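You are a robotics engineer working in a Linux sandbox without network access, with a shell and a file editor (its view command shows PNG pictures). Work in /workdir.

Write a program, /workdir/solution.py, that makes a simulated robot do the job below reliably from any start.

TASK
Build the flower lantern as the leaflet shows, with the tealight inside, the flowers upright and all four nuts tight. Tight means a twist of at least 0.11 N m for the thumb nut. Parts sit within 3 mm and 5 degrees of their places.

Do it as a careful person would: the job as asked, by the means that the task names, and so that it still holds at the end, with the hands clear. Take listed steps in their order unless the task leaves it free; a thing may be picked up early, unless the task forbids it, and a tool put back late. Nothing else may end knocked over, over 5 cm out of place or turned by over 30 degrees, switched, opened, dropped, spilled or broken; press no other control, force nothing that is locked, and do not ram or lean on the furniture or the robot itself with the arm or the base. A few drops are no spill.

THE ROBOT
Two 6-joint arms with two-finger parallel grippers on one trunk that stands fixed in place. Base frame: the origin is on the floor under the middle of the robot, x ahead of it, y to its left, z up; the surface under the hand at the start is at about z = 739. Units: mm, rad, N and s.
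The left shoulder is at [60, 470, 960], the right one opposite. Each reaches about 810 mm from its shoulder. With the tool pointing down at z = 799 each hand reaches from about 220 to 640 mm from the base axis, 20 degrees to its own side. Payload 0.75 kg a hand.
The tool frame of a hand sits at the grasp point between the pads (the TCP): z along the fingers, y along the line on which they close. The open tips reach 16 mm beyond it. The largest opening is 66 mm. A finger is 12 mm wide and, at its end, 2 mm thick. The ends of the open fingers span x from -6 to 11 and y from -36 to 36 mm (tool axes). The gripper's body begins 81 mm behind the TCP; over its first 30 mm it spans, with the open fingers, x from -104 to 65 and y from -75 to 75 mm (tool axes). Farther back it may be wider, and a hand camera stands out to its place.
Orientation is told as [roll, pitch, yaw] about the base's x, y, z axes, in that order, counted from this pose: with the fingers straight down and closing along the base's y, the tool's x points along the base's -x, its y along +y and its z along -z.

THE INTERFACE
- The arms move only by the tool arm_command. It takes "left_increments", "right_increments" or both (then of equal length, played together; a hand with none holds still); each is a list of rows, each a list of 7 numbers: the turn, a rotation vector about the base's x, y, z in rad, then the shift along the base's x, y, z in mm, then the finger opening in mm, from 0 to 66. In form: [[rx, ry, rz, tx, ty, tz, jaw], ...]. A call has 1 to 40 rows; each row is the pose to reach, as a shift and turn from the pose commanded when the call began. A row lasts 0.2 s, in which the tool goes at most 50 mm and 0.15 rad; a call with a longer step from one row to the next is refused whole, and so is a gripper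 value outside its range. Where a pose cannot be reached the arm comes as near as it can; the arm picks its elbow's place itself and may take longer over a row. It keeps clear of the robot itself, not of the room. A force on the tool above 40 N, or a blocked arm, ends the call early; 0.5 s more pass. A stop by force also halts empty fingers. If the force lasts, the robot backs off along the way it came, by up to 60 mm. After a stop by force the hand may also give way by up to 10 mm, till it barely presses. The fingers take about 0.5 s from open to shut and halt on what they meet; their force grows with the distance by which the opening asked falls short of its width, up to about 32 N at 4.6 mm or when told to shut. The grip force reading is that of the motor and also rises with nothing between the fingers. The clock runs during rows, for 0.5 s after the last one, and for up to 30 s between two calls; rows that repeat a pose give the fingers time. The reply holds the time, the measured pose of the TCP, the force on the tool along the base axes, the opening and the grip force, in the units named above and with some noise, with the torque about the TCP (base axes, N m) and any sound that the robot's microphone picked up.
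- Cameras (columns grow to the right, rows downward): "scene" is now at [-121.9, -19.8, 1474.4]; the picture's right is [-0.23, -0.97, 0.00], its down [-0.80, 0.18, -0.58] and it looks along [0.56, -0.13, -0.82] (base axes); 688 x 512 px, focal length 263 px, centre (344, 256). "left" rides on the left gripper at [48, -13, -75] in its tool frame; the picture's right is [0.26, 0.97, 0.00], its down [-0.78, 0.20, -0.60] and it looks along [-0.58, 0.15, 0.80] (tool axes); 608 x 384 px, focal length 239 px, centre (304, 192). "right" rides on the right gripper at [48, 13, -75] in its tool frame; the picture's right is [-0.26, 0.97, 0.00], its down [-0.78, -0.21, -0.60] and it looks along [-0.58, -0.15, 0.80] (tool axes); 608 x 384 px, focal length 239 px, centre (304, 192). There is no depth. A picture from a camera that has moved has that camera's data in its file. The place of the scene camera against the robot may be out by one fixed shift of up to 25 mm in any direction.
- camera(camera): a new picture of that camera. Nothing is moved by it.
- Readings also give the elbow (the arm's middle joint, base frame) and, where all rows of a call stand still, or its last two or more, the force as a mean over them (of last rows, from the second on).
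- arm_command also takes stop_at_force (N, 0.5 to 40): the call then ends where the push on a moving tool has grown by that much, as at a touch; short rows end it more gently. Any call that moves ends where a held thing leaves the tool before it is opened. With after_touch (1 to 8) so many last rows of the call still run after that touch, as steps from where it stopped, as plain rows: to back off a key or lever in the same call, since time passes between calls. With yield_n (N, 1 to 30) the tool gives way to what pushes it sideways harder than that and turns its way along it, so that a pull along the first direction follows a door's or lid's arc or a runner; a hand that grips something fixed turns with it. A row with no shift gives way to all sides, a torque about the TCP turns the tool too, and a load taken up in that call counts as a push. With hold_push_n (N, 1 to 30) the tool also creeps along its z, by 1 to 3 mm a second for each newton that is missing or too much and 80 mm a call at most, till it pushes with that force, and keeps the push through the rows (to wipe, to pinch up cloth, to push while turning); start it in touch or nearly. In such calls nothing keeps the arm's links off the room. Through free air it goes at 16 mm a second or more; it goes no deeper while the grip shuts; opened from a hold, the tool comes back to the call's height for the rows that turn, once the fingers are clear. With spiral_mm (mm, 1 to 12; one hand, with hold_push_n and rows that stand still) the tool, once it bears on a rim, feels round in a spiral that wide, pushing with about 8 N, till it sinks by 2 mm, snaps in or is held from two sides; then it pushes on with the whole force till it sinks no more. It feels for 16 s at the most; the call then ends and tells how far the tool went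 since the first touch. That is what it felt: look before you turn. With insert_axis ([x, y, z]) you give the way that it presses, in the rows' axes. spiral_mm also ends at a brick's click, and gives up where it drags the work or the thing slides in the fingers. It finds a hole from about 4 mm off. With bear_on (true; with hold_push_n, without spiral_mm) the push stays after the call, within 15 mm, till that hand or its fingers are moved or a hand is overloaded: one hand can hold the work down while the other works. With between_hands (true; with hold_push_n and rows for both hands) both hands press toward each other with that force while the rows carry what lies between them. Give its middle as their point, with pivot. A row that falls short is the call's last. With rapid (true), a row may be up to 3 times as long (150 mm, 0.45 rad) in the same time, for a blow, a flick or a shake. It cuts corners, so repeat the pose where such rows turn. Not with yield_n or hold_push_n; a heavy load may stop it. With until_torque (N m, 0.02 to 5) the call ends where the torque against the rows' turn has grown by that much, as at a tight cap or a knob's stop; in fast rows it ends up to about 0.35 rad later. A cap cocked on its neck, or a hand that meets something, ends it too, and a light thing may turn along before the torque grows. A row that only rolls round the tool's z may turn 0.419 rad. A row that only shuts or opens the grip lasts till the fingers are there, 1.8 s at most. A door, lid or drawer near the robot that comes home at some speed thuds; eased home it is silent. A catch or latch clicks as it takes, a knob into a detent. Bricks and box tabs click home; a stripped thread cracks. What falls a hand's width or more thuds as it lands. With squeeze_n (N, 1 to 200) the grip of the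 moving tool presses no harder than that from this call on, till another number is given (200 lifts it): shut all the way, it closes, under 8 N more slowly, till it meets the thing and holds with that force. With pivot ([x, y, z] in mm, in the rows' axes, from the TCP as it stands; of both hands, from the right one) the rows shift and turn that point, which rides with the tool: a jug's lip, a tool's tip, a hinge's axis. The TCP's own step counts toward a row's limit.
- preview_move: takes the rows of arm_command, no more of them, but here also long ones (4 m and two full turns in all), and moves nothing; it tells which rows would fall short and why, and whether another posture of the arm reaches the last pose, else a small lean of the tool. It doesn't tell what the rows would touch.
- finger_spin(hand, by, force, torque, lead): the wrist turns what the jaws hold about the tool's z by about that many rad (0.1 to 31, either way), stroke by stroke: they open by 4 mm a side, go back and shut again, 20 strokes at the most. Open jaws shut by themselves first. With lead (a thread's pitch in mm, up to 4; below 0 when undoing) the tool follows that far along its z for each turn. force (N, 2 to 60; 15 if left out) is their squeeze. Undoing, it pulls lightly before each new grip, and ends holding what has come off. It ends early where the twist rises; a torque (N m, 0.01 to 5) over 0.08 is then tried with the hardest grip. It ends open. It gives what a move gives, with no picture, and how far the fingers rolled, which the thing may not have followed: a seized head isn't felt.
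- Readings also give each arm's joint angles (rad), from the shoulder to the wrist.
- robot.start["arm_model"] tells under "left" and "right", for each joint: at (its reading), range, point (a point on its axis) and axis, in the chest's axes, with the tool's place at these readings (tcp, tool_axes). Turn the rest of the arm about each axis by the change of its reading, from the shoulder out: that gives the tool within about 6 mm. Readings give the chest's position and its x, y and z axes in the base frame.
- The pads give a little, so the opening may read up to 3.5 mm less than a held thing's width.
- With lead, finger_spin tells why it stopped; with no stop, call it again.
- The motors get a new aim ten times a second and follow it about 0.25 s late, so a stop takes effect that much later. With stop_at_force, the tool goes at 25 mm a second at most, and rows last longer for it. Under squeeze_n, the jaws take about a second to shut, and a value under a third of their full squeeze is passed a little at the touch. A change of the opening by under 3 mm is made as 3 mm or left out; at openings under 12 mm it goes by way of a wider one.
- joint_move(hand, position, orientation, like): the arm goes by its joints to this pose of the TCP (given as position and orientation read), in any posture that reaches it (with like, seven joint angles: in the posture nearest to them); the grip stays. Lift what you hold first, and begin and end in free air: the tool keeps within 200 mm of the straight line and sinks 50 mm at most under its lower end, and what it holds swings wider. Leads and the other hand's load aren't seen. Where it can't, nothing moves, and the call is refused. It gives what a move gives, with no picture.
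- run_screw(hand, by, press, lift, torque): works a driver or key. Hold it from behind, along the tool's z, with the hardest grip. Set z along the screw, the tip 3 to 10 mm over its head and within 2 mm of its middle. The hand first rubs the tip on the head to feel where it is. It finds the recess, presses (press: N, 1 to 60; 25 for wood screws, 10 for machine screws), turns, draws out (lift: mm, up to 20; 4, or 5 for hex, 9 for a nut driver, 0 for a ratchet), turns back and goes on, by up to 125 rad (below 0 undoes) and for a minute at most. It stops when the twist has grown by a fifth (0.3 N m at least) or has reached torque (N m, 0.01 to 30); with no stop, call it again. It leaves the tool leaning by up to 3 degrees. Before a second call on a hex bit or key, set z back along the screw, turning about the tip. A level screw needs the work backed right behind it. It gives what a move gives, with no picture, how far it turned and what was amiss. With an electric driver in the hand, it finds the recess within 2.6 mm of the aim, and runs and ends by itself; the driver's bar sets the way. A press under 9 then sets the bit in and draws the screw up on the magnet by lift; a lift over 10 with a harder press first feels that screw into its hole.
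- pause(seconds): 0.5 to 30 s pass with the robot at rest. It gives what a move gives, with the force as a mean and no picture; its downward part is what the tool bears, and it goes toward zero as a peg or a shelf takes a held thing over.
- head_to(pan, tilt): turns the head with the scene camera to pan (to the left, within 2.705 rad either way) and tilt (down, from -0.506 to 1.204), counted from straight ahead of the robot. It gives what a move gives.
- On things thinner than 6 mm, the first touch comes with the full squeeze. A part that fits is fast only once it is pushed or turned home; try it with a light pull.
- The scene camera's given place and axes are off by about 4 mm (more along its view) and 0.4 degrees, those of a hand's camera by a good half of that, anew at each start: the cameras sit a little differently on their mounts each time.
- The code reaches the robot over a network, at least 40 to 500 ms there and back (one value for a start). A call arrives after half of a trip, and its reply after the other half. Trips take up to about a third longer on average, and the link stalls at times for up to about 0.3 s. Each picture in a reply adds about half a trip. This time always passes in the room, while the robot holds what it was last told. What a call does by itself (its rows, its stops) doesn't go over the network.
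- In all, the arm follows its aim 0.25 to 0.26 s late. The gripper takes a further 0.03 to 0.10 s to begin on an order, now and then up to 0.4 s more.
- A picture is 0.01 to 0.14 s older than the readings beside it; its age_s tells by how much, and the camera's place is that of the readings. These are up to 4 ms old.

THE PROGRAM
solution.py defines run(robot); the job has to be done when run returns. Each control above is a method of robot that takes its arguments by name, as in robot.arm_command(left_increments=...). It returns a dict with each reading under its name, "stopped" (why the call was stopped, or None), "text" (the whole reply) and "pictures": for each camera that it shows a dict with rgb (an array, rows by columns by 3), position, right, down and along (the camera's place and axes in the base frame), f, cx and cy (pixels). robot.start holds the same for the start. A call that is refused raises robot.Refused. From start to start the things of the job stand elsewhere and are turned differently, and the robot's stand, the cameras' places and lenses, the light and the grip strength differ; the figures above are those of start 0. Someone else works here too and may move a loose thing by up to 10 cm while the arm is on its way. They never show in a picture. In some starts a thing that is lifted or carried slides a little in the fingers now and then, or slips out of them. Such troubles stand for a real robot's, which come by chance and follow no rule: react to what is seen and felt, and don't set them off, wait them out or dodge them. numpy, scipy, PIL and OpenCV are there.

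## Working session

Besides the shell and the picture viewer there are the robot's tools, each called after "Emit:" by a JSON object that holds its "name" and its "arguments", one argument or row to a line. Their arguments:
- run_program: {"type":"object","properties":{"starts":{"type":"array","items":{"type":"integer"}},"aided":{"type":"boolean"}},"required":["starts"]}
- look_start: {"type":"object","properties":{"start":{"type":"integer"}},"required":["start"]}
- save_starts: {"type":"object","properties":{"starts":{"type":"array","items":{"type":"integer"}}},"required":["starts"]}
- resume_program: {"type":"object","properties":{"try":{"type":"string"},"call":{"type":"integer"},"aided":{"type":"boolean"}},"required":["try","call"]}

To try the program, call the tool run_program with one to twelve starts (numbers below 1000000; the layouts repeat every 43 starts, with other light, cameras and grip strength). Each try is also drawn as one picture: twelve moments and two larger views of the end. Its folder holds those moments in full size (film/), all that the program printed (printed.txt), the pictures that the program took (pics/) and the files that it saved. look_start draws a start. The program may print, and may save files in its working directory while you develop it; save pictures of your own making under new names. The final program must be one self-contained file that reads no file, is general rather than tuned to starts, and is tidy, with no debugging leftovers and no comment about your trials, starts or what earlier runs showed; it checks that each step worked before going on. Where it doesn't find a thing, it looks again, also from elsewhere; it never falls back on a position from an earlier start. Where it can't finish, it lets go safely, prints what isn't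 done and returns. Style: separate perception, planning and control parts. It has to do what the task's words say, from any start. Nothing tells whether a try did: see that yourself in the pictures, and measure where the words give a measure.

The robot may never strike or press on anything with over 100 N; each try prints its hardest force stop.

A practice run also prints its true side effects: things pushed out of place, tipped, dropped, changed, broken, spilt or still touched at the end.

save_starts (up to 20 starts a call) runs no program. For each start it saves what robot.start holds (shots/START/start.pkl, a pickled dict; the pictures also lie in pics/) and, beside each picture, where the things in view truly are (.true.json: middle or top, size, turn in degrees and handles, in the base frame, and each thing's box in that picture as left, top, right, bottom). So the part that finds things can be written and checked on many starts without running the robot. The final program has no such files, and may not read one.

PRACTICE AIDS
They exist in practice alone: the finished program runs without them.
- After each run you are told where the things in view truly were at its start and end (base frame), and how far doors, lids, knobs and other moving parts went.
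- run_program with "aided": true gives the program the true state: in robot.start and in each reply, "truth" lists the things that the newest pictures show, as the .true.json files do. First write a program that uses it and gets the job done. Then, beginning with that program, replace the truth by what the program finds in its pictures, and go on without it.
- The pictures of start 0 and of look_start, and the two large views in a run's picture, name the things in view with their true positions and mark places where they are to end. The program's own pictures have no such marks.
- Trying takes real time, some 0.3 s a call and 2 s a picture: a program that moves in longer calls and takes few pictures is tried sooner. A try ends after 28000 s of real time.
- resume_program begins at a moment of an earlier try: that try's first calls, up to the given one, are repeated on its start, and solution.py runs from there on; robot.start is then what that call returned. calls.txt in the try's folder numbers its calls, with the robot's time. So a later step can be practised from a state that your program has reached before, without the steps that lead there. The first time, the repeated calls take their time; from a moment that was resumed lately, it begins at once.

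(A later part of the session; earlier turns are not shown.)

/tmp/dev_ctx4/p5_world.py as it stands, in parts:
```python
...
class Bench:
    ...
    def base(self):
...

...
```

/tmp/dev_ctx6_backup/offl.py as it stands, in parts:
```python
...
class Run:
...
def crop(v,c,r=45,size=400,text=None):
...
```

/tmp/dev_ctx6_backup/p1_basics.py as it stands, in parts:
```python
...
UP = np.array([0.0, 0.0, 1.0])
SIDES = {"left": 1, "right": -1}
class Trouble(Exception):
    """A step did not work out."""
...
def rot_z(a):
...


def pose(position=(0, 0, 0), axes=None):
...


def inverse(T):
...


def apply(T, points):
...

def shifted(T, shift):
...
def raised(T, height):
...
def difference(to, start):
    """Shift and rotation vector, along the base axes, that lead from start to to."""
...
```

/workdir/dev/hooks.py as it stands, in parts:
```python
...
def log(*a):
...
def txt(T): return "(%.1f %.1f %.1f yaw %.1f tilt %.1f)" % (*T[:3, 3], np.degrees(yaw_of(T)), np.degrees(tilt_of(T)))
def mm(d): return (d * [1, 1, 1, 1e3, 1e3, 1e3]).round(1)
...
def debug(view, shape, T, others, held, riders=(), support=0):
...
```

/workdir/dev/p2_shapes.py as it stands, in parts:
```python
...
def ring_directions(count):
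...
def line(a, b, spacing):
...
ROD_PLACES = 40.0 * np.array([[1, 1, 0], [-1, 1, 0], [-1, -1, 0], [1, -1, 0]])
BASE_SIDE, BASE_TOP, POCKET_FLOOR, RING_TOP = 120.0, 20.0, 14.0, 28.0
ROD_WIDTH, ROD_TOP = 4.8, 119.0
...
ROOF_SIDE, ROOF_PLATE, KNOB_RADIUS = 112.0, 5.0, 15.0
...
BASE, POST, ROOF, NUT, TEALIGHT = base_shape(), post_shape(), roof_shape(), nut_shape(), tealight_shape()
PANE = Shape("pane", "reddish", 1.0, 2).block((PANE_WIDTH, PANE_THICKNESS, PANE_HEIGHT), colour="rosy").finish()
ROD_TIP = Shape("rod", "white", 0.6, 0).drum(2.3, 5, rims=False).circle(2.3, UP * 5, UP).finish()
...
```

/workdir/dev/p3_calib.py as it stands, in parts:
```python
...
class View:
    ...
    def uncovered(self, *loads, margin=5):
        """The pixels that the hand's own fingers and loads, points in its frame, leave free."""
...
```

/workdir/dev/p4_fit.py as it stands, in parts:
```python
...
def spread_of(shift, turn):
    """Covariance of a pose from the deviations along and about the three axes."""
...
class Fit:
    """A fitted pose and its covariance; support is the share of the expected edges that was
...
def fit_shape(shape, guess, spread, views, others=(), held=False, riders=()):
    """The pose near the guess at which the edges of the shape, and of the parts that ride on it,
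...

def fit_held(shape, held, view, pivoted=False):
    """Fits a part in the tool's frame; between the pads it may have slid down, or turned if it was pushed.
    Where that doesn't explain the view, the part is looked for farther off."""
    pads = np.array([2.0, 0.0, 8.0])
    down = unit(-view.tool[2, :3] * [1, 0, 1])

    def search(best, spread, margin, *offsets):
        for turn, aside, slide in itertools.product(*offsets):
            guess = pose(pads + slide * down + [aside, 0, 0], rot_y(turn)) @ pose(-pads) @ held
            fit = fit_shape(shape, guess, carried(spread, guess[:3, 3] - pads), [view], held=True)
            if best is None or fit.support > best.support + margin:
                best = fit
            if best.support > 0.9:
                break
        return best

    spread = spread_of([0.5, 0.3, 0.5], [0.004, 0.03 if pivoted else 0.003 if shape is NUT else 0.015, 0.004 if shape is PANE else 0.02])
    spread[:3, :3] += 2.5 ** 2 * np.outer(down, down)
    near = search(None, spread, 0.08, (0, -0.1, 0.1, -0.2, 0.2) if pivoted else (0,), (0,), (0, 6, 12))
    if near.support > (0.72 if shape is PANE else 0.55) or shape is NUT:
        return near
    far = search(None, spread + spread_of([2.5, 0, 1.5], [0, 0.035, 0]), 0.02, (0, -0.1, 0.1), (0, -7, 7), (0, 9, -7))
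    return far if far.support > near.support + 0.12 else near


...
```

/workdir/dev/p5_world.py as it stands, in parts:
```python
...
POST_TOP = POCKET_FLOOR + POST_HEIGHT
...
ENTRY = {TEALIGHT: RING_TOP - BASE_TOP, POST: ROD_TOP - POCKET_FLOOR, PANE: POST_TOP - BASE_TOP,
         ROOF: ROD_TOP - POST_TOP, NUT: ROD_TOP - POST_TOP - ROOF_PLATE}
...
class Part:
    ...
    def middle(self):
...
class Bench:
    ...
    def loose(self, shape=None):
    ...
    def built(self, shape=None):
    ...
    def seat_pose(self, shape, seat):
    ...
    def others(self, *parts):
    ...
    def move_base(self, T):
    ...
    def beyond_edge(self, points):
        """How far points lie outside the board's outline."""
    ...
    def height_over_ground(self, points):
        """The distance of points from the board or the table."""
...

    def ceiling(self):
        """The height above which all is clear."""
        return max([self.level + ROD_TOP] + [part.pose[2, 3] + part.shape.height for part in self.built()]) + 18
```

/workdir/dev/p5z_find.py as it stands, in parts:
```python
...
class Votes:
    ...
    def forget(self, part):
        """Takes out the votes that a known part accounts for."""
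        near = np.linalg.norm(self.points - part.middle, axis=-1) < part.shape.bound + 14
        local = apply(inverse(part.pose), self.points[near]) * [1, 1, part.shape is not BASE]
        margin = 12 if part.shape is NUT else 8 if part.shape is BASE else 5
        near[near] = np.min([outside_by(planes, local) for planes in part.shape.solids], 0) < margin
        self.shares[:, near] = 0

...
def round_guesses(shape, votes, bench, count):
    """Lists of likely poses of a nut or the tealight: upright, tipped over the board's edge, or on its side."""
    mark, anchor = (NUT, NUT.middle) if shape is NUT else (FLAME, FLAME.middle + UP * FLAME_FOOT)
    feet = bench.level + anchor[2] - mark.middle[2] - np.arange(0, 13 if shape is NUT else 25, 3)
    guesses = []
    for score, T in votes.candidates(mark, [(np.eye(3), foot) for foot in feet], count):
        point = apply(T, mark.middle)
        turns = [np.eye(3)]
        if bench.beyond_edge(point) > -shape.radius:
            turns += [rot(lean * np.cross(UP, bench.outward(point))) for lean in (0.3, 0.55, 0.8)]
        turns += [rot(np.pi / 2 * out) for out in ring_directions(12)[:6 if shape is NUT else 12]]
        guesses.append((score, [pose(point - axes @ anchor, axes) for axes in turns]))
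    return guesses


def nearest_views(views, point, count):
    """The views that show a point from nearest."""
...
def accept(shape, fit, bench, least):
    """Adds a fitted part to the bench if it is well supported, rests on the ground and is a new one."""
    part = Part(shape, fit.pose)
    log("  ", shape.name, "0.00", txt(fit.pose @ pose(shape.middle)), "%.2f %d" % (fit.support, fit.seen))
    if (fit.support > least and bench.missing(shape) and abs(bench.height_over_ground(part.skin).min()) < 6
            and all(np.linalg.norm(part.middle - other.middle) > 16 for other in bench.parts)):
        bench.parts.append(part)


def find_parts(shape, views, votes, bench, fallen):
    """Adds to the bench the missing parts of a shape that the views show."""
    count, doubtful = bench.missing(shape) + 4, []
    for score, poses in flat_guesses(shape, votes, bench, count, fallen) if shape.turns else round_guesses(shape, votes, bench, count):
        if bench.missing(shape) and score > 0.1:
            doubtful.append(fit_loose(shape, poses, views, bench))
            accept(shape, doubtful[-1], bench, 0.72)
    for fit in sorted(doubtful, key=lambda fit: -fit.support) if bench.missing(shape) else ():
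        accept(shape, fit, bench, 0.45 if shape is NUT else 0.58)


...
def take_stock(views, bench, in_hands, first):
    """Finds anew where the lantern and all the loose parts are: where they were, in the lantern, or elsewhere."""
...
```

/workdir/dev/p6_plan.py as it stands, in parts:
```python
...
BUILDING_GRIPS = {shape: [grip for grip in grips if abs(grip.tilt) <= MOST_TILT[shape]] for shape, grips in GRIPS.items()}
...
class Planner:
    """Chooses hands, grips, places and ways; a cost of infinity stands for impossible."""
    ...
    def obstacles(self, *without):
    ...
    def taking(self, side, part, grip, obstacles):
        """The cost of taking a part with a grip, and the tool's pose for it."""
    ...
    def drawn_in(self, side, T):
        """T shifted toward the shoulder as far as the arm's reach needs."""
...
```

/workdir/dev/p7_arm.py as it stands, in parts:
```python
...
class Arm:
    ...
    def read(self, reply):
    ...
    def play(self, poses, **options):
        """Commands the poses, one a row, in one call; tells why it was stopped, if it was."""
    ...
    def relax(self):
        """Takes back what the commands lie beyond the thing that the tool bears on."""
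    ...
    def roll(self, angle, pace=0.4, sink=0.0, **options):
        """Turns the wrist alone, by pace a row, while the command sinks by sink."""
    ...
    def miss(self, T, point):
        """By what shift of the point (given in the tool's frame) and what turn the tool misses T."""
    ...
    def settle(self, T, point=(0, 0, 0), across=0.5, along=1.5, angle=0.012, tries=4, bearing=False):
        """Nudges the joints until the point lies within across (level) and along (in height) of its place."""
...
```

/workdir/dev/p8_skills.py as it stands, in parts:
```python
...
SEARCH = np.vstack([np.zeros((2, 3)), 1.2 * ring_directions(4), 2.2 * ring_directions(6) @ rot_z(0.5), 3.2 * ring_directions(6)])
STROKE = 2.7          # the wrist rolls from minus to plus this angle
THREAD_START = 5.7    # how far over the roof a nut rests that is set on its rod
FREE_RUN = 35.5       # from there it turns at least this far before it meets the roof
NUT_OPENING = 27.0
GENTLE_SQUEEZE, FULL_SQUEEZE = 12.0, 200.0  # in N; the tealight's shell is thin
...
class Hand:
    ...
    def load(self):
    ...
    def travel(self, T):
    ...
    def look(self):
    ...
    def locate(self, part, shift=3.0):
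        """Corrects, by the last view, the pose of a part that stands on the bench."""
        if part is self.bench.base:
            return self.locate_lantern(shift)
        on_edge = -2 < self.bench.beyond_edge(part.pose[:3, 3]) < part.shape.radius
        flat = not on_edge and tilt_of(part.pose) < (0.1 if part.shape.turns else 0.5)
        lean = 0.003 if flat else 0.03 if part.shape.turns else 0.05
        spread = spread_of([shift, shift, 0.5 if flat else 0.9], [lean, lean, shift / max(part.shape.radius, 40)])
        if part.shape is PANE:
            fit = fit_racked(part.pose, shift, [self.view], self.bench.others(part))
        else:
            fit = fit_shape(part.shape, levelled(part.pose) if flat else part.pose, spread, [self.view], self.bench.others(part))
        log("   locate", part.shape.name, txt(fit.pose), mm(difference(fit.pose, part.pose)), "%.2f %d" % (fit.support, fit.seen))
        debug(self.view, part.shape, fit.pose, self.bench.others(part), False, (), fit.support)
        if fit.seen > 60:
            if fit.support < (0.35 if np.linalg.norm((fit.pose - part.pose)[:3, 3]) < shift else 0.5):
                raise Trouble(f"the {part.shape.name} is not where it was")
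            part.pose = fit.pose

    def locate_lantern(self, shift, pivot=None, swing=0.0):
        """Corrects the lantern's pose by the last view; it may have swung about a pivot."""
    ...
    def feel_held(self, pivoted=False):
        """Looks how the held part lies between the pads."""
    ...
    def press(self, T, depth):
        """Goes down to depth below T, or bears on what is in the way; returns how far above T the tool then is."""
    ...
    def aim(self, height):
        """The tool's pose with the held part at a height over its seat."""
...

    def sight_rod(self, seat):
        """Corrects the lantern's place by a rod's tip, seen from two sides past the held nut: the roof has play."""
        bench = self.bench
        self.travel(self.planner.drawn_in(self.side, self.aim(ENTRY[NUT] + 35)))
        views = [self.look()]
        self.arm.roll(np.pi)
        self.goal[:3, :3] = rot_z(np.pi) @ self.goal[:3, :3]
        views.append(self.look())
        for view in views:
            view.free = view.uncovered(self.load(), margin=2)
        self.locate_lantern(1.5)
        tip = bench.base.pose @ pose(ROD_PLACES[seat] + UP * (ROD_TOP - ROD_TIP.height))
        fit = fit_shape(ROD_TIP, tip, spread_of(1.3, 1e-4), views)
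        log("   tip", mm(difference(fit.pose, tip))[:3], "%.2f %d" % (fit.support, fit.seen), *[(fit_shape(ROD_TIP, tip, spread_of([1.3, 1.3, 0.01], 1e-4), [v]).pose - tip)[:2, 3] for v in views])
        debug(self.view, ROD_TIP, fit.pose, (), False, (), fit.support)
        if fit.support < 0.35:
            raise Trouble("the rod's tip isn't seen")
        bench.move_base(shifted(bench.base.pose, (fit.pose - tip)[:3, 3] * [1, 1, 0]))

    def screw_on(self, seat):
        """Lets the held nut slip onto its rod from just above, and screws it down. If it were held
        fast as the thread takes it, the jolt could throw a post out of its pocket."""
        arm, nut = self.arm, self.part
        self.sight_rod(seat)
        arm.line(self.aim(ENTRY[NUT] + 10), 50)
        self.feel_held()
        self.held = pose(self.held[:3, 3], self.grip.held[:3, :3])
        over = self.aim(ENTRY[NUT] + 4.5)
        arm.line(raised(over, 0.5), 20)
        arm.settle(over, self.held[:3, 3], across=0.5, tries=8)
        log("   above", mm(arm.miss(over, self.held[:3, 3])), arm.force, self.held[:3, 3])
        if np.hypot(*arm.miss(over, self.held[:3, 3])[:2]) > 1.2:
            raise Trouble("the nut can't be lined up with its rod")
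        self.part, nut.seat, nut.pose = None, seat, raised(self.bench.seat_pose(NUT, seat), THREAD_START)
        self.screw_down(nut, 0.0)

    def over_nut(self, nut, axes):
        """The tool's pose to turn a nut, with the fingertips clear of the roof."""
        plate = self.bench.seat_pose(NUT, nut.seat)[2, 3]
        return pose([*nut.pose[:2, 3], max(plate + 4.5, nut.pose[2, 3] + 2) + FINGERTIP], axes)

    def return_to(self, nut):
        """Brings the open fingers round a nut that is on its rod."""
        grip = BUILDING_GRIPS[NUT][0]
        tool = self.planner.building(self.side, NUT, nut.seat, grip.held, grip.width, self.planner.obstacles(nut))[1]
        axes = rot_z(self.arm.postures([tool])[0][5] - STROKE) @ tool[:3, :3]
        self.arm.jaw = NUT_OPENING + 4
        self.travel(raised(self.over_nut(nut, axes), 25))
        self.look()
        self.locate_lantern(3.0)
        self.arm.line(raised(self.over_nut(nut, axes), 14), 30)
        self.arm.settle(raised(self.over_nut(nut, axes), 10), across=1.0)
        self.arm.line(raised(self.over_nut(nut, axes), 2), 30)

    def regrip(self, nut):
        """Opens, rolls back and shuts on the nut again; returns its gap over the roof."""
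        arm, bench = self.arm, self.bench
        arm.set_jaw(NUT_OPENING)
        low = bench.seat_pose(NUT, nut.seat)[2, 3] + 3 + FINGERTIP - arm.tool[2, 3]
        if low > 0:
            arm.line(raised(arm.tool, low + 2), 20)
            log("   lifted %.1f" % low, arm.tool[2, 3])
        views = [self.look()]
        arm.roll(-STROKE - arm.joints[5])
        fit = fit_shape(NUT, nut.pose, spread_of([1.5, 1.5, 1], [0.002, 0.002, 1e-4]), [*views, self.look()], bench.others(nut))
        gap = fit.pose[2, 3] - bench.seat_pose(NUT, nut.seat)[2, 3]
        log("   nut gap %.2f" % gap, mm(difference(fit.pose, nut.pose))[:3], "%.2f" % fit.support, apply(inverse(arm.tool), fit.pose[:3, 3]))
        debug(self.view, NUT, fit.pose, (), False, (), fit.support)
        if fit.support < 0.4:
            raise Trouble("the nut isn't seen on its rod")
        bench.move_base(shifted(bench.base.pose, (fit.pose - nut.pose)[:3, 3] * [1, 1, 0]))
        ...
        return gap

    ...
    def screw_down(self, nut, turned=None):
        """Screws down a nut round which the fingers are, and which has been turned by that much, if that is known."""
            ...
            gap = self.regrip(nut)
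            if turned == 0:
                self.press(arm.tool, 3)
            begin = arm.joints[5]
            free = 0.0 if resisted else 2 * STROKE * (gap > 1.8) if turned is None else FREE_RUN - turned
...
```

```bash
cd /workdir && cat > /tmp/e1.py <<'E'
from dev.sub import sub
s=open('dev/p8_skills.py').read()
a=s.index('    def sight_rod('); b=s.index('    def over_nut(')
s=s[:a]+'''    def sight_rod(self, seat):
        """Corrects the lantern's place by a rod's tip, seen from two sides past the held nut: the roof has play."""
        bench = self.bench
        self.travel(self.planner.drawn_in(self.side, self.aim(ENTRY[NUT] + 35)) @ pose(axes=rot_z(np.pi)))
        views = [self.look()]
        self.arm.roll(-np.pi)
        views.append(self.look())
        for view in views:
            view.free = view.uncovered(self.load(), margin=2)
        self.locate_lantern(1.5)
        tip = bench.base.pose @ pose(ROD_PLACES[seat] + UP * (ROD_TOP - ROD_TIP.height))
        fit = fit_shape(ROD_TIP, tip, spread_of(1.3, 1e-4), views)
        log("   tip", mm(difference(fit.pose, tip))[:3], "%.2f %d" % (fit.support, fit.seen), *[(fit_shape(ROD_TIP, tip, spread_of([1.3, 1.3, 0.01], 1e-4), [v]).pose - tip)[:2, 3] for v in views])
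        debug(self.view, ROD_TIP, fit.pose, (), False, (), fit.support)
        if fit.support < 0.35:
            raise Trouble("the rod's tip isn't seen")
        bench.move_base(shifted(bench.base.pose, (fit.pose - tip)[:3, 3] * [1, 1, 0]))

    def line_up(self, offset):
        """Sets the held nut just over its rod; returns the tool's pose at the touch. The aim has to be true:
        the jolt with which the thread takes a nut that is held aside can throw a post out of its pocket."""
        arm = self.arm
        for _ in range(5):
            arm.line(self.aim(ENTRY[NUT] + 10), 50)
            self.feel_held()
            self.held = pose(self.held[:3, 3], self.grip.held[:3, :3])
            over = shifted(self.aim(ENTRY[NUT] + 3.5), offset)
            arm.line(raised(over, 0.5), 20)
            arm.settle(over, self.held[:3, 3], across=0.6, along=2.0, tries=4)
            log("   above", mm(arm.miss(over, self.held[:3, 3])), arm.force, self.held[:3, 3])
            if np.hypot(*arm.miss(over, self.held[:3, 3])[:2]) < 0.8:
                return raised(over, -3.5)
        raise Trouble("the nut can't be lined up with its rod")

    def screw_on(self, seat):
        """Starts the held nut on its rod, and screws it down."""
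        arm, nut = self.arm, self.part
        for offset in 0.7 * SEARCH[:6]:
            self.sight_rod(seat)
            left = self.press(self.line_up(offset), 6)
            log("   on rod %.1f" % left, arm.force)
            turned = STROKE - arm.joints[5]
            arm.roll(turned)
            arm.relax()
            self.feel_held()
            height = nut.pose[2, 3] - self.bench.seat_pose(NUT, seat)[2, 3]
            log("   height %.1f" % height)
            if height < ENTRY[NUT] - 1:
                self.part, nut.seat, nut.pose = None, seat, raised(self.bench.seat_pose(NUT, seat), height)
                return self.screw_down(nut, turned)
            arm.roll(-STROKE - arm.joints[5], sink=-1.0)
            arm.line(self.aim(ENTRY[NUT] + 11), 30, bearing=True)
        raise Trouble("the nut doesn't go on its rod")

'''+s[b:]
open('dev/p8_skills.py','w').write(s)
sub('p8_skills.py','''            if turned == 0:
                self.press(arm.tool, 3)
''','')
sub('p8_skills.py','''THREAD_START = 5.7    # how far over the roof a nut rests that is set on its rod
FREE_RUN = 35.5       # from there it turns at least this far before it meets the roof
NUT_OPENING = 27.0''','''FREE_RUN = 35.5       # a nut turns at least this far from the start of its thread before it meets the roof
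NUT_OPENING = 33.0''')
sub('p8_skills.py','self.arm.jaw = NUT_OPENING + 4','self.arm.jaw = NUT_OPENING')
sub('p8_skills.py','''        fit = fit_shape(NUT, nut.pose, spread_of([1.5, 1.5, 1], [0.002, 0.002, 1e-4]), [*views, self.look()], bench.others(nut))
''','''        fit = fit_nut_on_rod(nut.pose, [*views, self.look()], bench.others(nut))
''')
sub('p8_skills.py','''        if fit.seen > 60:
            if fit.support < 0.47:
                raise Trouble("the lantern is not where it was")
            bench.move_base(fit.pose)
''','''        if fit.seen > 60 and fit.support > 0.4:
            bench.move_base(fit.pose)
        elif fit.seen > 200:
            raise Trouble("the lantern is not where it was")
''')
sub('p4_fit.py','0.004 if shape is PANE else 0.02])','0.02 if shape is ROOF else 0.004])')
sub('p4_fit.py','''def fit_held(''','''def fit_nut_on_rod(guess, views, others):
    """Fits a nut on its rod, which the last stroke may have drawn aside."""
    best = Fit(guess, None)
    for shift in np.vstack([np.zeros(3), 4.5 * ring_directions(6)]):
        fit = fit_shape(NUT, shifted(guess, shift), spread_of([1.5, 1.5, 1], [0.002, 0.002, 1e-4]), views, others)
        best = max(best, fit, key=lambda fit: fit.support)
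        if best.support > 0.6:
            break
    return best


def fit_held(''')
sub('p5z_find.py','''        accept(shape, fit, bench, 0.45 if shape is NUT else 0.58)
''','''        on_leaflet = shape.turns and bench.beyond_edge(fit.pose[:3, 3]) > 25  # where its drawings pass for parts
        accept(shape, fit, bench, 0.65 if on_leaflet else 0.45 if shape is NUT else 0.48)
''')
E
python3 -c "exec(open('/tmp/e1.py').read())"; cat dev/p6_plan.py | sed -n 1,300p
```

```text
# ======================================================================================
# Planning: hands, grips, places and ways
# ======================================================================================

HAND_BLOCKS = (box((-25, 25), (-75, 75), (-100, -73)),     # the fingers' rail
               box((40, 65), (-33, 33), (-115, -72)),      # the camera
               box((-110, 65), (-28, 28), (-140, -93)),    # the brackets
               box((-35, 35), (-35, 35), (-240, -100)))    # the wrist
LEAST_JOINTS = np.array([-2.0, -1.6, 0.1, -2.6, 0.3, -2.9])
MOST_JOINTS = np.array([2.0, 1.215, 2.9, 2.6, 2.1, 2.9])
WRIST_REACH = 592.0
DECK_FRONT, DECK_TOP = 194.0, 836.0  # the platform on which the arms stand, with a margin
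STAND_OFF = 45.0  # from where a thing is looked at before it is gripped
LIFT = 25.0
RELEASE = 10.0    # by how much the fingers open to let go
BASE_GYRATION = 50.0  # the radius at which the board's friction on the base acts


@functools.lru_cache
def hand_model(opening):
    """The planes of the hand's convex pieces, and points along their edges."""
    fingers = [finger_corners(opening, sign) for sign in (-1, 1)]
    halfway = [np.unique((corners[:, None] + corners).reshape(-1, 3) / 2, axis=0) for corners in HAND_BLOCKS]
    return [convex(corners) for corners in (*fingers, *HAND_BLOCKS)], np.vstack(fingers + halfway)


class Grip:
    """A way to hold a shape: the tool's pose in the shape's frame, and the width between the pads."""

    def __init__(self, point, in_tool, width, tilt, yaw=0.0, gap=9.0):
        self.tool = pose(point, tool_axes(0, -tilt, yaw)) @ pose(-np.array(in_tool, float))
        self.held = inverse(self.tool)
        self.point, self.width, self.tilt = point, width, tilt
        self.opening = min(FULL_OPENING, width + 2 * gap)


def tilts(least, most):
    return np.radians([t for t in (*range(-90, -10, 10), *range(-10, 30, 5), *range(30, 91, 10)) if least <= t <= most])


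GRIPS = {
    POST: [Grip(UP * (POST_HEIGHT - 15), (2, 0, 4 if abs(t) < 0.65 else 11), POST_WIDTH, t) for t in tilts(-60, 60)],
    PANE: [Grip(UP * (PANE_HEIGHT - 12), (2, 0, 2 if abs(t) < 0.3 else 7), PANE_THICKNESS, t) for t in tilts(-30, 30)],
    ROOF: [Grip(UP * 22, (1, 0, 6), 2 * KNOB_RADIUS, t, yaw) for t in tilts(0, 30) for yaw in np.arange(4) * np.pi / 8],
    NUT: [Grip(UP * NUT_HEIGHT / 2, (0, 0, 12.5), 2 * NUT_RADIUS, t, gap=7) for t in (*tilts(-80, 60), *wrap(tilts(-80, 60) + np.pi))],
    TEALIGHT: [Grip(UP * 15, (1.5, 0, 11), 2 * TEALIGHT_RADIUS, t) for t in tilts(-90, 90)],
}
MOST_TILT = {TEALIGHT: 0.1, POST: 0.6, PANE: 0.6, ROOF: 0.6, NUT: 0.0}
BUILDING_GRIPS = {shape: [grip for grip in grips if abs(grip.tilt) <= MOST_TILT[shape]] for shape, grips in GRIPS.items()}


def as_released(shape, held):
    """The pose, over its place on the board, in which a held part is let go: a round one that is held at
    a steep angle is left to tip onto its foot or, where the hand can't lean that far, laid on its side or head."""
    tilt = np.arctan2(-held[2, 0], -held[2, 2])
    if shape.turns or abs(tilt) < 0.6:
        return np.eye(4)
    least = abs(tilt) - (0.95 if tilt > 0 else 0.8)
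    turn = max(least, min(abs(tilt) - 0.45, 0.6)) if least < 0.86 else max(least + 0.08, np.pi / 2) if least < 1.85 else np.pi
    return grounded(shape, shape.middle, rot_y(-np.sign(tilt) * turn), 0)


def grounded(shape, middle, axes, ground):
    """The pose of a shape that touches the ground with these axes, under the point middle."""
    return pose([*(middle - axes @ shape.middle)[:2], resting(shape, axes, ground)], axes)


def at_rest(part, ground):
    """The pose to which a part tips when it is let go."""
    axis = part.pose[:3, 2]
    nearest = np.sign(axis[2]) * UP if abs(axis[2]) > 0.5 else unit(axis * [1, 1, 0])
    return grounded(part.shape, part.middle, turn_between(axis, nearest) @ part.pose[:3, :3], ground)


def trailing(T, grip, step):
    """The pose of the base at T once it has been dragged by step; held by a round rod, it swings into line."""
    for _ in range(8):
        swing = np.cross(T[:3, :3] @ grip.point, step / 8)[2] / BASE_GYRATION ** 2 if grip.width == ROD_WIDTH else 0.0
        T = standing(*(T[:3, 3] + step / 8), yaw_of(T) + swing)
    return T


def meets_deck(T, opening):
    points = apply(T, hand_model(round(opening))[1])
    return ((points[:, 0] < DECK_FRONT) & (points[:, 2] < DECK_TOP)).any()


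def backed(T, distance):
    return T @ pose((0, 0, -distance))


def wrists(tools):
    return tools[..., :3, 3] - Kinematics.HAND * tools[..., :3, 2]


def stretch_cost(distance, limit=WRIST_REACH):
    return np.where(distance < limit, (np.maximum(distance - 545, 0) / 25) ** 2, np.inf)


def lean_cost(tools):
    lean = np.arccos(np.clip(-tools[..., 2, 2], -1, 1))
    return np.where(lean < 1.1, (lean / 0.4) ** 2, np.inf)


class Planner:
    """Chooses hands, grips, places and ways; a cost of infinity stands for impossible."""

    def __init__(self, bench, kinematics):
        self.bench, self.kinematics = bench, kinematics

    def shoulder(self, side):
        return apply(self.kinematics[side].stand, self.kinematics[side].shoulder)

    def stretch(self, side, points):
        return np.linalg.norm(points - self.shoulder(side), axis=-1)

    def obstacles(self, *without):
        return np.vstack([part.skin for part in self.bench.others(*without)])

    def clearance(self, T, opening, obstacles):
        """How far the hand at T stays from the obstacles' points, the ground and the leaflet."""
        solids, corners = hand_model(round(opening))
        corners = apply(T, corners)
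        on_board = apply(inverse(self.bench.board), corners)
        behind = BOARD_SIZE[0] / 2 + 45 + 0.5 * on_board[:, 2].clip(0) - on_board[:, 0]
        least = min(behind.min(), 3 * self.bench.height_over_ground(corners).min())
        points = obstacles[(obstacles > corners.min(0) - [20, 20, 0.5]).all(1) & (obstacles < corners.max(0) + 20).all(1)]
        if len(points):
            points = apply(inverse(T), points)
            least = min(least, *(outside_by(planes, points).min() for planes in solids))
        return least

    def posture_cost(self, side, T, opening):
        """The hand has to be clear of the deck both where it is and where the robot reads it to be."""
        q = self.kinematics[side].reading_for(T)
        if q is None or (q < LEAST_JOINTS).any() or (q > MOST_JOINTS).any():
            return np.inf
        if meets_deck(raised(T, 4), opening) or meets_deck(self.kinematics[side].forward(q), opening):
            return np.inf
        return 0.15 * q[5] ** 2 + 0.3 * q[3] ** 2 + (max(q[1] - 1.12, 0) / 0.02) ** 2

    def rough_costs(self, side, tools, shifts, back):
        """The cost of reaching the tool poses, also shifted by each of the shifts and backed by back."""
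        points = [wrists(tools), wrists(backed(tools, back)), *(wrists(tools) + shift for shift in shifts)]
        return stretch_cost(self.stretch(side, np.array(points)).max(0)) + lean_cost(tools)

    def best_tool(self, side, tools, shifts, opening, obstacles, back=0.0):
        """The cost of the cheapest of the tool poses, and that pose."""
        costs, best = self.rough_costs(side, tools, shifts, back), (np.inf, None)
        for k in np.argsort(costs):
            if costs[k] >= best[0]:
                break
            cost = costs[k] + max(self.posture_cost(side, T, opening) for T in (tools[k], backed(tools[k], back), shifted(tools[k], shifts[-1])))
            if cost < best[0]:
                room = min(self.clearance(backed(tools[k], d), opening, obstacles) for d in {0, back / 2, back})
                cost += (6 / room) ** 2 if room > 1.5 else np.inf
                if cost < best[0]:
                    best = cost, tools[k]
        return best

    def taking(self, side, part, grip, obstacles):
        """The cost of taking a part with a grip, and the tool's pose for it."""
        tools = part.pose @ symmetries(part.shape) @ grip.tool
        return self.best_tool(side, tools, [LIFT * UP], grip.opening, obstacles, STAND_OFF)

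    def putting(self, side, shape, places, held, width, obstacles, lift=LIFT):
        """The cost of putting a shape, at held in the tool's frame, on the best of the places."""
        tools = np.vstack([place @ symmetries(shape, True) @ as_released(shape, held) @ inverse(held) for place in places])
        return self.best_tool(side, tools, [lift * UP], width + RELEASE, obstacles)

    def building(self, side, shape, seat, held, width, obstacles):
        """The cost of filling a seat, and the tool's pose there."""
        return self.putting(side, shape, [self.bench.seat_pose(shape, seat)], held, width, obstacles, ENTRY[shape] + 12)

    def building_options(self, shape):
        """For each open seat, the hardest first, the (cost, side, grip) with which it can be filled."""
        obstacles, options = self.obstacles(), {}
        for seat in self.bench.open_seats(shape):
            ways = [(self.building(side, shape, seat, grip.held, grip.width, obstacles)[0], side, grip)
                    for side in SIDES for grip in BUILDING_GRIPS[shape]]
            options[seat] = sorted((way for way in ways if way[0] < np.inf), key=lambda way: way[0])
        return dict(sorted(options.items(), key=lambda item: -item[1][0][0] if item[1] else 0))

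    def direct(self, parts, ways):
        """The cheapest (part, side, grip) that takes one of the parts in one of the ways, or None."""
        best = np.inf, None
        for part in parts:
            obstacles = self.obstacles(part)
            for cost, side, grip in ways:
                if cost < best[0]:
                    cost += self.taking(side, part, grip, obstacles)[0]
                    if cost < best[0]:
                        best = cost, (part, side, grip)
        return best[1]

    def spots(self, shape, points, avoided=()):
        """Places for a shape that are clear of the points, and the cost of their crowding, which is high among
        the avoided points. The roof lies square to the board; round things may also stand just beside it."""
        bench = self.bench
        places = box(np.arange(-135, 136, 15), np.arange(-300, 301, 15), (0,))
        if not shape.turns:
            beside = BOARD_SIZE[1] / 2 + shape.radius + 30
            places = np.vstack([places, box(np.arange(-120, 61, 15), (-beside, beside), (-BOARD_SIZE[2],))])
        size, norm = (ROOF_SIDE / 2, np.inf) if shape is ROOF else (shape.radius, 2)
        room, tall_room, later_room = (KDTree(apply(inverse(bench.board), p)[:, :2]).query(places[:, :2], p=norm)[0] - size
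                                       for p in (points, points[points[:, 2] > bench.level + 60], np.reshape(avoided, (-1, 3))))
        off_board, places = places[:, 2] < 0, apply(bench.board, places)
        free = (room > 12) & (off_board | (bench.beyond_edge(places) < -min(size + 4.5, 30)))
        costs = (20 / room.clip(1)) ** 2 + (70 / (tall_room + size).clip(1)) ** 2 + 10 * (later_room < 12) + 2 * off_board
        return places[free], costs[free]

    def reach_costs(self, side, places, shape, held, limit):
        """Roughly the cost of having a part at the places, with the hand leaning the best way."""
        tool = as_released(shape, held) @ inverse(held)
        wrist, away = wrists(tool), places - self.shoulder(side)
        distance = np.hypot(np.hypot(away[:, 0], away[:, 1]) - np.hypot(*wrist[:2]), away[:, 2] + wrist[2] + LIFT)
        return stretch_cost(distance, limit) + lean_cost(tool)

    def setting_down(self, part, holds, users, reserved=np.zeros((0, 3)), avoided=()):
        """The cheapest (cost, index of the hold, place) to set a part down from one of the holds
        (cost, side, held, width), if possible where one of the users (side, grip) can take it."""
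        shape, obstacles, best = part.shape, self.obstacles(part), (np.inf, None, None)
        places, crowding = self.spots(shape, np.vstack([obstacles, reserved]), avoided)
        later = np.min([self.reach_costs(side, places, shape, grip.held, np.inf) for side, grip in users], 0)
        costs = np.array([cost + self.reach_costs(side, places, shape, held, WRIST_REACH) for cost, side, held, _ in holds])
        yaws = yaw_of(self.bench.board) + np.arange(4 if shape is POST else 1) * np.pi / 8
        for k in np.argsort(costs.min(0) + crowding + later)[:80]:
            if costs[:, k].min() + crowding[k] + later[k] >= best[0] - 2:
                break
            for index, yaw in itertools.product(np.argsort(costs[:, k])[:4], yaws):
                cost, side, held, width = holds[index]
                there = Part(shape, standing(*places[k], yaw))
                cost += crowding[k] + self.putting(side, shape, [there.pose], held, width, obstacles)[0]
                if cost < best[0]:
                    cost += min(later[k] + 15, *(self.taking(user, there, grip, obstacles)[0] for user, grip in users))
                    best = min(best, (cost, index, there.pose), key=lambda plan: plan[0])
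        return best

    def takes(self, part, *without):
        """The (cost, side, grip) with which a part can be taken, were some others not there."""
        obstacles = self.obstacles(part, *without)
        takes = ((self.taking(side, part, grip, obstacles)[0], side, grip) for side in SIDES for grip in GRIPS[part.shape])
        return (take for take in takes if take[0] < np.inf)

    def shifting(self, part, users, reserved, avoided):
        """The cheapest (cost, part, side, grip, place) to take a part and set it down, see setting_down."""
        takes = list(self.takes(part))
        holds = [(cost + 25 * int(tilt_of(as_released(part.shape, grip.held))), side, grip.held, grip.width) for cost, side, grip in takes]
        cost, index, place = self.setting_down(part, holds, users, reserved, avoided) if takes else (np.inf, None, None)
        return (cost, part, *takes[index][1:], place) if cost < np.inf else (np.inf, part, None, None, None)

    def hindering(self, part):
        """The fewest loose neighbours that keep the hands from a part."""
        near = [other for other in self.bench.loose() if other.shape not in (BASE, PANE) and other is not part
                and np.linalg.norm(other.middle - part.middle) < 160]
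        groups = (group for count in range(3) for group in itertools.combinations(near, count))
        return next((group for group in groups if any(self.takes(part, *group))), ())

    def handles(self):
        """The grips by which the lantern can be dragged, in lists of one width."""
        bench, leans = self.bench, np.radians(np.arange(-40, 41, 10))
        if bench.built(ROOF):
            return [[Grip(UP * (POST_TOP + 22), (1, 0, 6), 2 * KNOB_RADIUS, t, k * np.pi / 8) for t in tilts(0, 30) for k in range(16)]]
        handles = []
        for seat, place in enumerate(ROD_PLACES):
            kinds = [(65, 4, ROD_WIDTH, 16) if seat in bench.open_seats(POST) else (85, 4, POST_WIDTH, 4)]
            for height, depth, width, turns in kinds + [(ROD_TOP - 5, 12, ROD_WIDTH, 16)] * bool(bench.built(PANE)):
                handles.append([Grip(place + UP * height, (2, 0, depth), width, t, 2 * np.pi * k / turns) for t in leans for k in range(turns)])
        return handles

    def dragging(self, route):
        """The (side, grip, route) to drag the lantern along the route, or along as much of it as can be."""
        base, lantern = self.bench.base.pose, self.bench.lantern()
        own, passed = self.obstacles(*self.bench.others(*lantern)), self.obstacles(*lantern)[::5]
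        own, passed = (points[points[:, 2] > self.bench.level + 35] for points in (own, passed))
        while len(route) > 1:
            options = []
            for grips in self.handles():
                poses = list(itertools.accumulate(np.diff(route, axis=0), lambda T, step: trailing(T, grips[0], step), initial=base))
                shifts = np.array([apply(T, grips[0].point) for T in poses]) - apply(base, grips[0].point)
                swing = np.ptp(np.unwrap([yaw_of(T) for T in poses]))
                leading = unit(base[:2, :3] @ grips[0].point) @ unit(route[-1, :2])
                obstacles = np.vstack([own, *(np.vstack([passed, apply(T @ inverse(base), own[::5])]) - shift for T, shift in zip(poses, shifts))])
                tools = base @ np.array([grip.tool for grip in grips])
                for side in SIDES if swing < 1.9 else ():
                    cost, tool = self.best_tool(side, tools, shifts + LIFT * UP, grips[0].opening, obstacles, STAND_OFF)
                    if tool is not None:
                        options.append((cost - leading + 2 * swing ** 2, side, grips[abs(tools - tool).sum((1, 2)).argmin()]))
            if options:
                return (*min(options, key=lambda option: option[0])[1:], route)
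            route = route[:len(route) * 3 // 4]
        raise Trouble("the lantern can't be dragged")

    def aloft(self, side, T, load):
        """T raised till the hand and load, points in its frame, are over all on the bench."""
        lowest = apply(T, np.vstack([hand_model(round(FULL_OPENING))[1], load]))[:, 2].min()
        return self.drawn_in(side, raised(T, max(0, self.bench.ceiling() - lowest)))
```

```bash
cd /workdir && cat > /tmp/e1.py <<'E'
from dev.sub import sub
sub('p5_world.py','''    def ceiling(self):''','''    def bears(self, part):
        """Whether a loose part rests on the board or the table, or on the roof between the rods."""
        local = apply(inverse(self.base.pose), part.skin) - UP * (POST_TOP + ROOF_PLATE)
        on_roof = abs(local[:, 2].min()) < 3 and 9 < np.linalg.norm((ROD_PLACES - local.mean(0))[:, :2], axis=1).min() < 50
        return abs(self.height_over_ground(part.skin).min()) < 6 or on_roof and bool(self.built(ROOF))

    def ceiling(self):''')
sub('p5z_find.py','''    """Adds a fitted part to the bench if it is well supported, rests on the ground and is a new one."""''','''    """Adds a fitted part to the bench if it is well supported, rests on something and is a new one."""''')
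sub('p5z_find.py','''abs(bench.height_over_ground(part.skin).min()) < 6
''','''bench.bears(part)
''')
sub('p5z_find.py','''    feet = bench.level + anchor[2] - mark.middle[2] - np.arange(0, 13 if shape is NUT else 25, 3)
''','''    feet = [*(bench.level + anchor[2] - mark.middle[2] - np.arange(0, 13 if shape is NUT else 25, 3)),
            *(roof.pose[2, 3] + ROOF_PLATE for roof in bench.built(ROOF))]
''')
E
python3 -c "exec(open('/tmp/e1.py').read())"; cat dev/offl.py; ls runs/035_start21/state | tail -5; ls runs/035_start26/state | tail -8;  ls runs/035_start14/state | tail -8; ls runs/035_start17/state | tail -4; ls runs/035_start18/state | tail -4
```

```text
# offline access to a dev run: state, views
exec(open('/workdir/dev/lib.py').read())
import json,re
SHAPES={s.name:s for s in (BASE,POST,ROOF,NUT,TEALIGHT,PANE,RACK,BOARD)}
class Run:
    def __init__(s,run):
        s.dir='/workdir/runs/'+run; s.calls=pickle.load(open(s.dir+'/calls.pkl','rb')); s.states=sorted(int(f[:4]) for f in os.listdir(s.dir+'/state'))
        S=s.state(s.states[0]); s.K={}
        for k,a in S['arms'].items(): K=s.K[k]=Kinematics((60,470*SIDES[k],960),a['mount']); K.errors,K.stand=a['errors'],a['stand']; K.balance=a['balance']
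        s.pics={int(os.path.basename(f).split('_')[0]):f for f in glob.glob(s.dir+'/pics/*.json') if 'true' not in f and 'scene' not in f}
        s.cams=[int(l.split()[0]) for l in open(s.dir+'/calls.txt') if l.split()[-1]=='camera']
        s.pics=sorted((json.load(open(f)).get('time_s',int(os.path.basename(f).split('_')[0])),os.path.getmtime(f),f) for f in glob.glob(s.dir+'/pics/*.json') if 'true' not in f and not os.path.basename(f).startswith('000_'))
        s.cams=s.cams[len(s.cams)-len(s.pics):]; s.byc=dict(zip(s.cams,[p[2] for p in s.pics]))
    def state(s,n): return pickle.load(open(s.dir+'/state/%04d.pkl'%max(k for k in s.states if k<=n),'rb'))
    def bench(s,n):
        S=s.state(n); b=Bench(); b.board=S['board']
        def P(d): p=Part(SHAPES[d['shape']],d['pose']); vars(p).update(d,shape=p.shape); return p
        b.parts=[P(d) for d in S['parts']]; b.base=b.parts[0]; b.racks=[P(d) for d in S['racks']]; return b
    def view(s,n):
        f=s.byc[n]; side='left' if 'left' in os.path.basename(f) else 'right'
        p=json.load(open(f)); p['rgb']=cv2.imread(f[:-4]+'png')[...,::-1].copy()
        r=[c for c in s.calls if c[0]<n]; v=View(p,side,s.K[side],r[-1][3][side+'_grip_width'] if r else 66); v.balance=s.K[side].balance; v.n=n; return v
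    def views(s,a,b): return [s.view(n) for n in s.cams if a<=n<=b]
def crop(v,c,r=45,size=400,text=None):
    p,d=v.project(np.array(c,float)); rp=r*v.f/d; s=size/2/rp; M=np.array([[s,0,size/2-p[0]*s],[0,s,size/2-p[1]*s]])
    im=cv2.warpAffine(v.rgb[...,::-1].copy(),M,(size,size),flags=cv2.INTER_CUBIC); im=((im/255.)**0.6*255).astype(np.uint8)
    cv2.putText(im,text or str(v.n),(4,16),0,0.55,(0,255,255),2); return im
0627.pkl
0726.pkl
0796.pkl
0939.pkl
1051.pkl
0834.pkl
0842.pkl
0859.pkl
0877.pkl
0983.pkl
1102.pkl
1175.pkl
1274.pkl
0558.pkl
0664.pkl
0773.pkl
0791.pkl
0919.pkl
1028.pkl
1141.pkl
1253.pkl
0943.pkl
1028.pkl
1162.pkl
1274.pkl
0768.pkl
0899.pkl
1021.pkl
1029.pkl
```

```bash
cd /workdir && export OMP_NUM_THREADS=1 OPENBLAS_NUM_THREADS=1 && cat > /tmp/t1.py <<'E'
exec(open('/workdir/dev/offl.py').read())
import time
L=[]
def log(*a): L.append(' '.join(map(str,a)))
for run,n,a,b in (('035_start21',939,827,885),('035_start14',558,446,505),('035_start17',1162,1050,1108),('035_start18',768,656,714),('035_start26',983,694,752)):
    R=Run(run); bench=R.bench(n); V=R.views(a,b); L.clear(); t=time.time()
    if run.endswith('26'): bench=R.bench(834)
    had=len([p for p in bench.parts if p.shape is NUT])
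    take_stock(V,bench,[],False)
    print(run,len(V),had,[(txt(p.pose),p.seat,p.tight) for p in bench.parts if p.shape is NUT and not p.tight],round(time.time()-t))
    print('   ',[l for l in L if 'nut 0.00' in l][-2:])
    P=Planner(bench,R.K)
    for p in bench.loose(NUT):
        if p.pose[2,3]>850: print('    take',[round(P.taking(s,p,BUILDING_GRIPS[NUT][0],P.obstacles(p))[0],1) for s in SIDES], apply(inverse(bench.base.pose),p.middle).round())
E
python3 /tmp/t1.py
```

```text
035_start21 26 3 [] 8
    ['   nut 0.00 (273.57 -155.73 756.74 yaw -0.01 tilt 3.17) 0.05 709', '   nut 0.00 (270.78 -138.64 757.25 yaw -1.18 tilt 93.47) 0.02 493']
035_start14 26 3 [('(566.15 25.17 753.35 yaw 0.00 tilt 1.65)', None, False), ('(404.10 -237.81 752.65 yaw -0.00 tilt 0.65)', None, False), ('(337.13 -296.26 748.68 yaw 0.76 tilt 45.80)', None, False)] 9
    ['   nut 0.00 (358.56 -266.42 868.24 yaw -0.61 tilt 78.80) 0.18 843', '   nut 0.00 (516.80 108.94 871.49 yaw -1.31 tilt 90.03) 0.16 557']
035_start17 26 3 [] 10
    ['   nut 0.00 (421.50 -23.53 755.86 yaw 0.00 tilt 0.00) 0.00 0', '   nut 0.00 (505.50 -75.53 755.86 yaw 0.00 tilt 0.00) 0.00 0']
035_start18 26 3 [('(326.34 -196.51 756.01 yaw 44.82 tilt 1.80)', None, False)] 7
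    ['   nut 0.00 (326.28 -196.68 761.76 yaw 44.82 tilt 1.80) 0.91 774']
035_start26 26 3 [('(284.11 -256.35 746.54 yaw -0.03 tilt 1.49)', None, False), ('(287.76 -187.10 755.27 yaw 1.00 tilt 90.94)', None, False)] 7
    ['   nut 0.00 (290.71 -192.04 755.17 yaw 1.00 tilt 90.94) 0.82 680', '   nut 0.00 (290.71 -192.04 755.17 yaw 1.00 tilt 90.94) 0.82 680']
```

```bash
cd /workdir && export OMP_NUM_THREADS=1 OPENBLAS_NUM_THREADS=1 && cat > /tmp/t2.py <<'E'
exec(open('/workdir/dev/offl.py').read())
rows=[]
for run,n,a,b in (('035_start21',939,827,885),('035_start14',558,446,505),('035_start17',1162,1050,1108),('035_start18',768,656,714),('035_start26',834,694,752)):
    R=Run(run); bench=R.bench(n); V=R.views(a,b); c=apply(bench.base.pose,UP*115)
    v=nearest_views(V,c,4)
    rows.append(np.vstack([crop(v[k],c,85,280,run[-2:]) for k in (0,3)]))
cv2.imwrite('/tmp/m.png',np.hstack(rows))
E
python3 /tmp/t2.py
```

```text
(no output)
```

View /tmp/m.png

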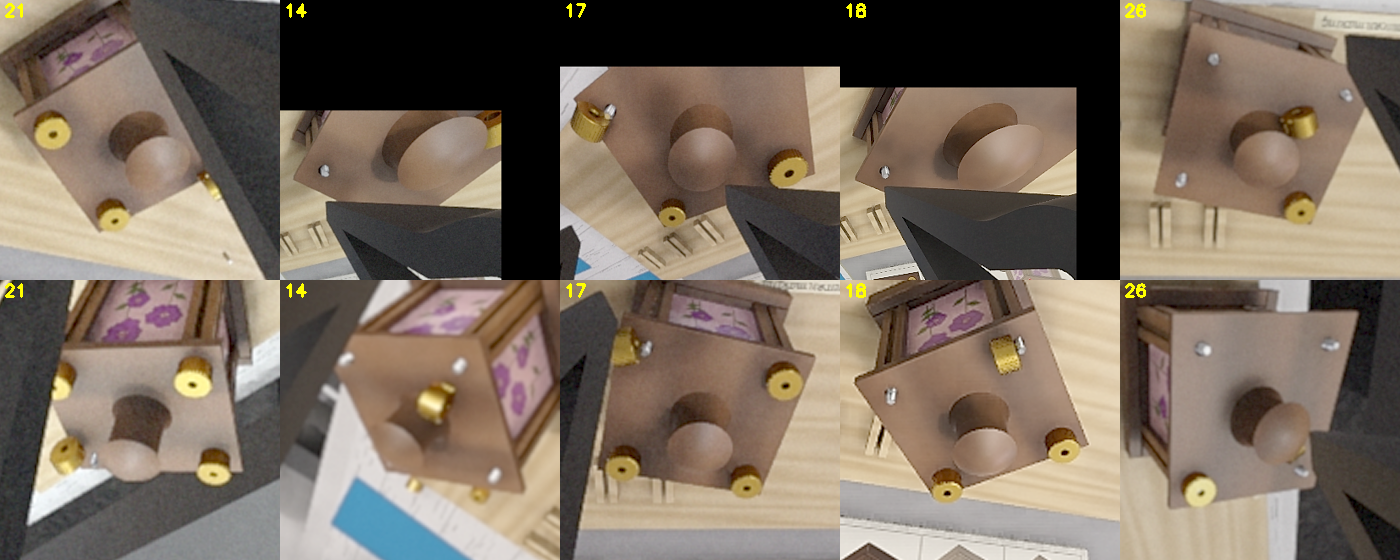

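```bash
cd /workdir && export OMP_NUM_THREADS=1 OPENBLAS_NUM_THREADS=1 && python3 - <<'E'
from dev.sub import sub
sub('p5z_find.py','''            *(roof.pose[2, 3] + ROOF_PLATE for roof in bench.built(ROOF))]''','''            *(roof.pose[2, 3] + ROOF_PLATE + 4 for roof in bench.built(ROOF))]''')
E
cat >> /tmp/t1.py <<'E'
    print('\n'.join(l for l in L if 'nut' in l and ' 8' in l[22:42]))
E
python3 /tmp/t1.py | cut -c1-200
```

```text
035_start21 26 3 [] 8
    ['   nut 0.00 (273.57 -155.73 756.74 yaw -0.01 tilt 3.17) 0.05 709', '   nut 0.00 (270.78 -138.64 757.25 yaw -1.18 tilt 93.47) 0.02 493']

035_start14 26 3 [('(566.15 25.17 753.35 yaw 0.00 tilt 1.65)', None, False), ('(404.10 -237.81 752.65 yaw -0.00 tilt 0.65)', None, False), ('(337.13 -296.26 748.68 yaw 0.76 tilt 45.80)', None, False)]
    ['   nut 0.00 (359.23 -263.25 876.67 yaw 6.45 tilt 101.01) 0.16 863', '   nut 0.00 (506.65 116.46 873.77 yaw 0.03 tilt 10.45) 0.13 553']
   nut 0.00 (656.27 -16.08 872.12 yaw -0.11 tilt 24.57) 0.19 281
   nut 0.00 (506.65 116.46 873.77 yaw 0.03 tilt 10.45) 0.13 553
   nut 0.00 (359.23 -263.25 876.67 yaw 6.45 tilt 101.01) 0.16 863
   nut 0.00 (656.27 -16.08 872.12 yaw -0.11 tilt 24.57) 0.19 281
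   nut 0.00 (359.23 -263.25 876.67 yaw 6.45 tilt 101.01) 0.16 863
   nut 0.00 (506.65 116.46 873.77 yaw 0.03 tilt 10.45) 0.13 553
035_start17 26 3 [] 9
    ['   nut 0.00 (421.50 -23.53 755.86 yaw 0.00 tilt 0.00) 0.00 0', '   nut 0.00 (505.50 -75.53 755.86 yaw 0.00 tilt 0.00) 0.00 0']

035_start18 26 3 [('(326.34 -196.51 756.01 yaw 44.82 tilt 1.80)', None, False)] 6
    ['   nut 0.00 (326.28 -196.68 761.76 yaw 44.82 tilt 1.80) 0.91 774']

035_start26 26 3 [('(284.11 -256.35 746.54 yaw -0.03 tilt 1.49)', None, False), ('(287.76 -187.10 755.27 yaw 1.00 tilt 90.94)', None, False)] 7
    ['   nut 0.00 (290.71 -192.04 755.17 yaw 1.00 tilt 90.94) 0.82 680', '   nut 0.00 (290.71 -192.04 755.17 yaw 1.00 tilt 90.94) 0.82 680']
```

```bash
cd /workdir && export OMP_NUM_THREADS=1 OPENBLAS_NUM_THREADS=1 && python3 - <<'E'
from dev.sub import sub
sub('p5z_find.py','''        local = apply(inverse(part.pose), self.points[near]) * [1, 1, part.shape is not BASE]
''','''        local = apply(inverse(part.pose), self.points[near])
        if part.shape is BASE:  # with all the space under the roof
            local[:, 2] -= local[:, 2].clip(max=POST_TOP - BASE_TOP)
''')
E
sed -i 's/print(.    take.*/print("    take",len(list(P.takes(p))), apply(inverse(bench.base.pose),p.middle).round())/' /tmp/t1.py; python3 /tmp/t1.py | cut -c1-240
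```

```text
035_start21 26 3 [('(319.00 7.33 872.34 yaw 25.68 tilt 93.25)', None, False)] 7
    ['   nut 0.00 (323.67 3.98 872.02 yaw 25.68 tilt 93.25) 0.76 836']
    take 20 [-26.  53. 121.]
   nut 0.00 (323.67 3.98 872.02 yaw 25.68 tilt 93.25) 0.76 836
035_start14 26 3 [('(566.15 25.17 753.35 yaw 0.00 tilt 1.65)', None, False), ('(404.10 -237.81 752.65 yaw -0.00 tilt 0.65)', None, False), ('(337.13 -296.26 748.68 yaw 0.76 tilt 45.80)', None, False), ('(349.42 -15.04 873.98 yaw 1.53 tilt 1
    ['   nut 0.00 (359.23 -263.25 876.67 yaw 6.45 tilt 101.01) 0.16 863', '   nut 0.00 (506.65 116.46 873.77 yaw 0.03 tilt 10.45) 0.13 553']
    take 0 [ 20.  19. 119.]
   nut 0.00 (355.04 -14.88 872.80 yaw 1.53 tilt 101.86) 0.53 559
   nut 0.00 (656.27 -16.08 872.12 yaw -0.11 tilt 24.57) 0.19 281
   nut 0.00 (506.65 116.46 873.77 yaw 0.03 tilt 10.45) 0.13 553
   nut 0.00 (359.23 -263.25 876.67 yaw 6.45 tilt 101.01) 0.16 863
   nut 0.00 (355.04 -14.88 872.80 yaw 1.53 tilt 101.86) 0.53 559
   nut 0.00 (656.27 -16.08 872.12 yaw -0.11 tilt 24.57) 0.19 281
   nut 0.00 (359.23 -263.25 876.67 yaw 6.45 tilt 101.01) 0.16 863
   nut 0.00 (506.65 116.46 873.77 yaw 0.03 tilt 10.45) 0.13 553
035_start17 26 3 [('(333.20 -142.63 869.39 yaw 13.46 tilt 89.19)', None, False)] 7
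    ['   nut 0.00 (334.56 -148.22 869.48 yaw 13.46 tilt 89.19) 0.73 1148']
    take 22 [-43. -51. 121.]
   nut 0.00 (334.56 -148.22 869.48 yaw 13.46 tilt 89.19) 0.73 1148
035_start18 26 3 [('(326.34 -196.51 756.01 yaw 44.82 tilt 1.80)', None, False)] 7
    ['   nut 0.00 (306.85 -46.94 875.10 yaw 5.69 tilt 91.88) 0.73 789', '   nut 0.00 (306.85 -46.94 875.10 yaw 5.69 tilt 91.88) 0.73 789']
   nut 0.00 (306.85 -46.94 875.10 yaw 5.69 tilt 91.88) 0.73 789
   nut 0.00 (306.85 -46.94 875.10 yaw 5.69 tilt 91.88) 0.73 789
035_start26 26 3 [('(284.11 -256.35 746.54 yaw -0.03 tilt 1.49)', None, False), ('(287.76 -187.10 755.27 yaw 1.00 tilt 90.94)', None, False), ('(311.58 -53.08 868.54 yaw -5.59 tilt 88.08)', None, False)] 7
    ['   nut 0.00 (290.71 -192.04 755.17 yaw 1.00 tilt 90.94) 0.82 680', '   nut 0.00 (316.82 -50.72 868.73 yaw -5.59 tilt 88.08) 0.65 516']
    take 0 [-20.  17. 121.]
   nut 0.00 (316.82 -50.72 868.73 yaw -5.59 tilt 88.08) 0.65 516
   nut 0.00 (316.82 -50.72 868.73 yaw -5.59 tilt 88.08) 0.65 516
```

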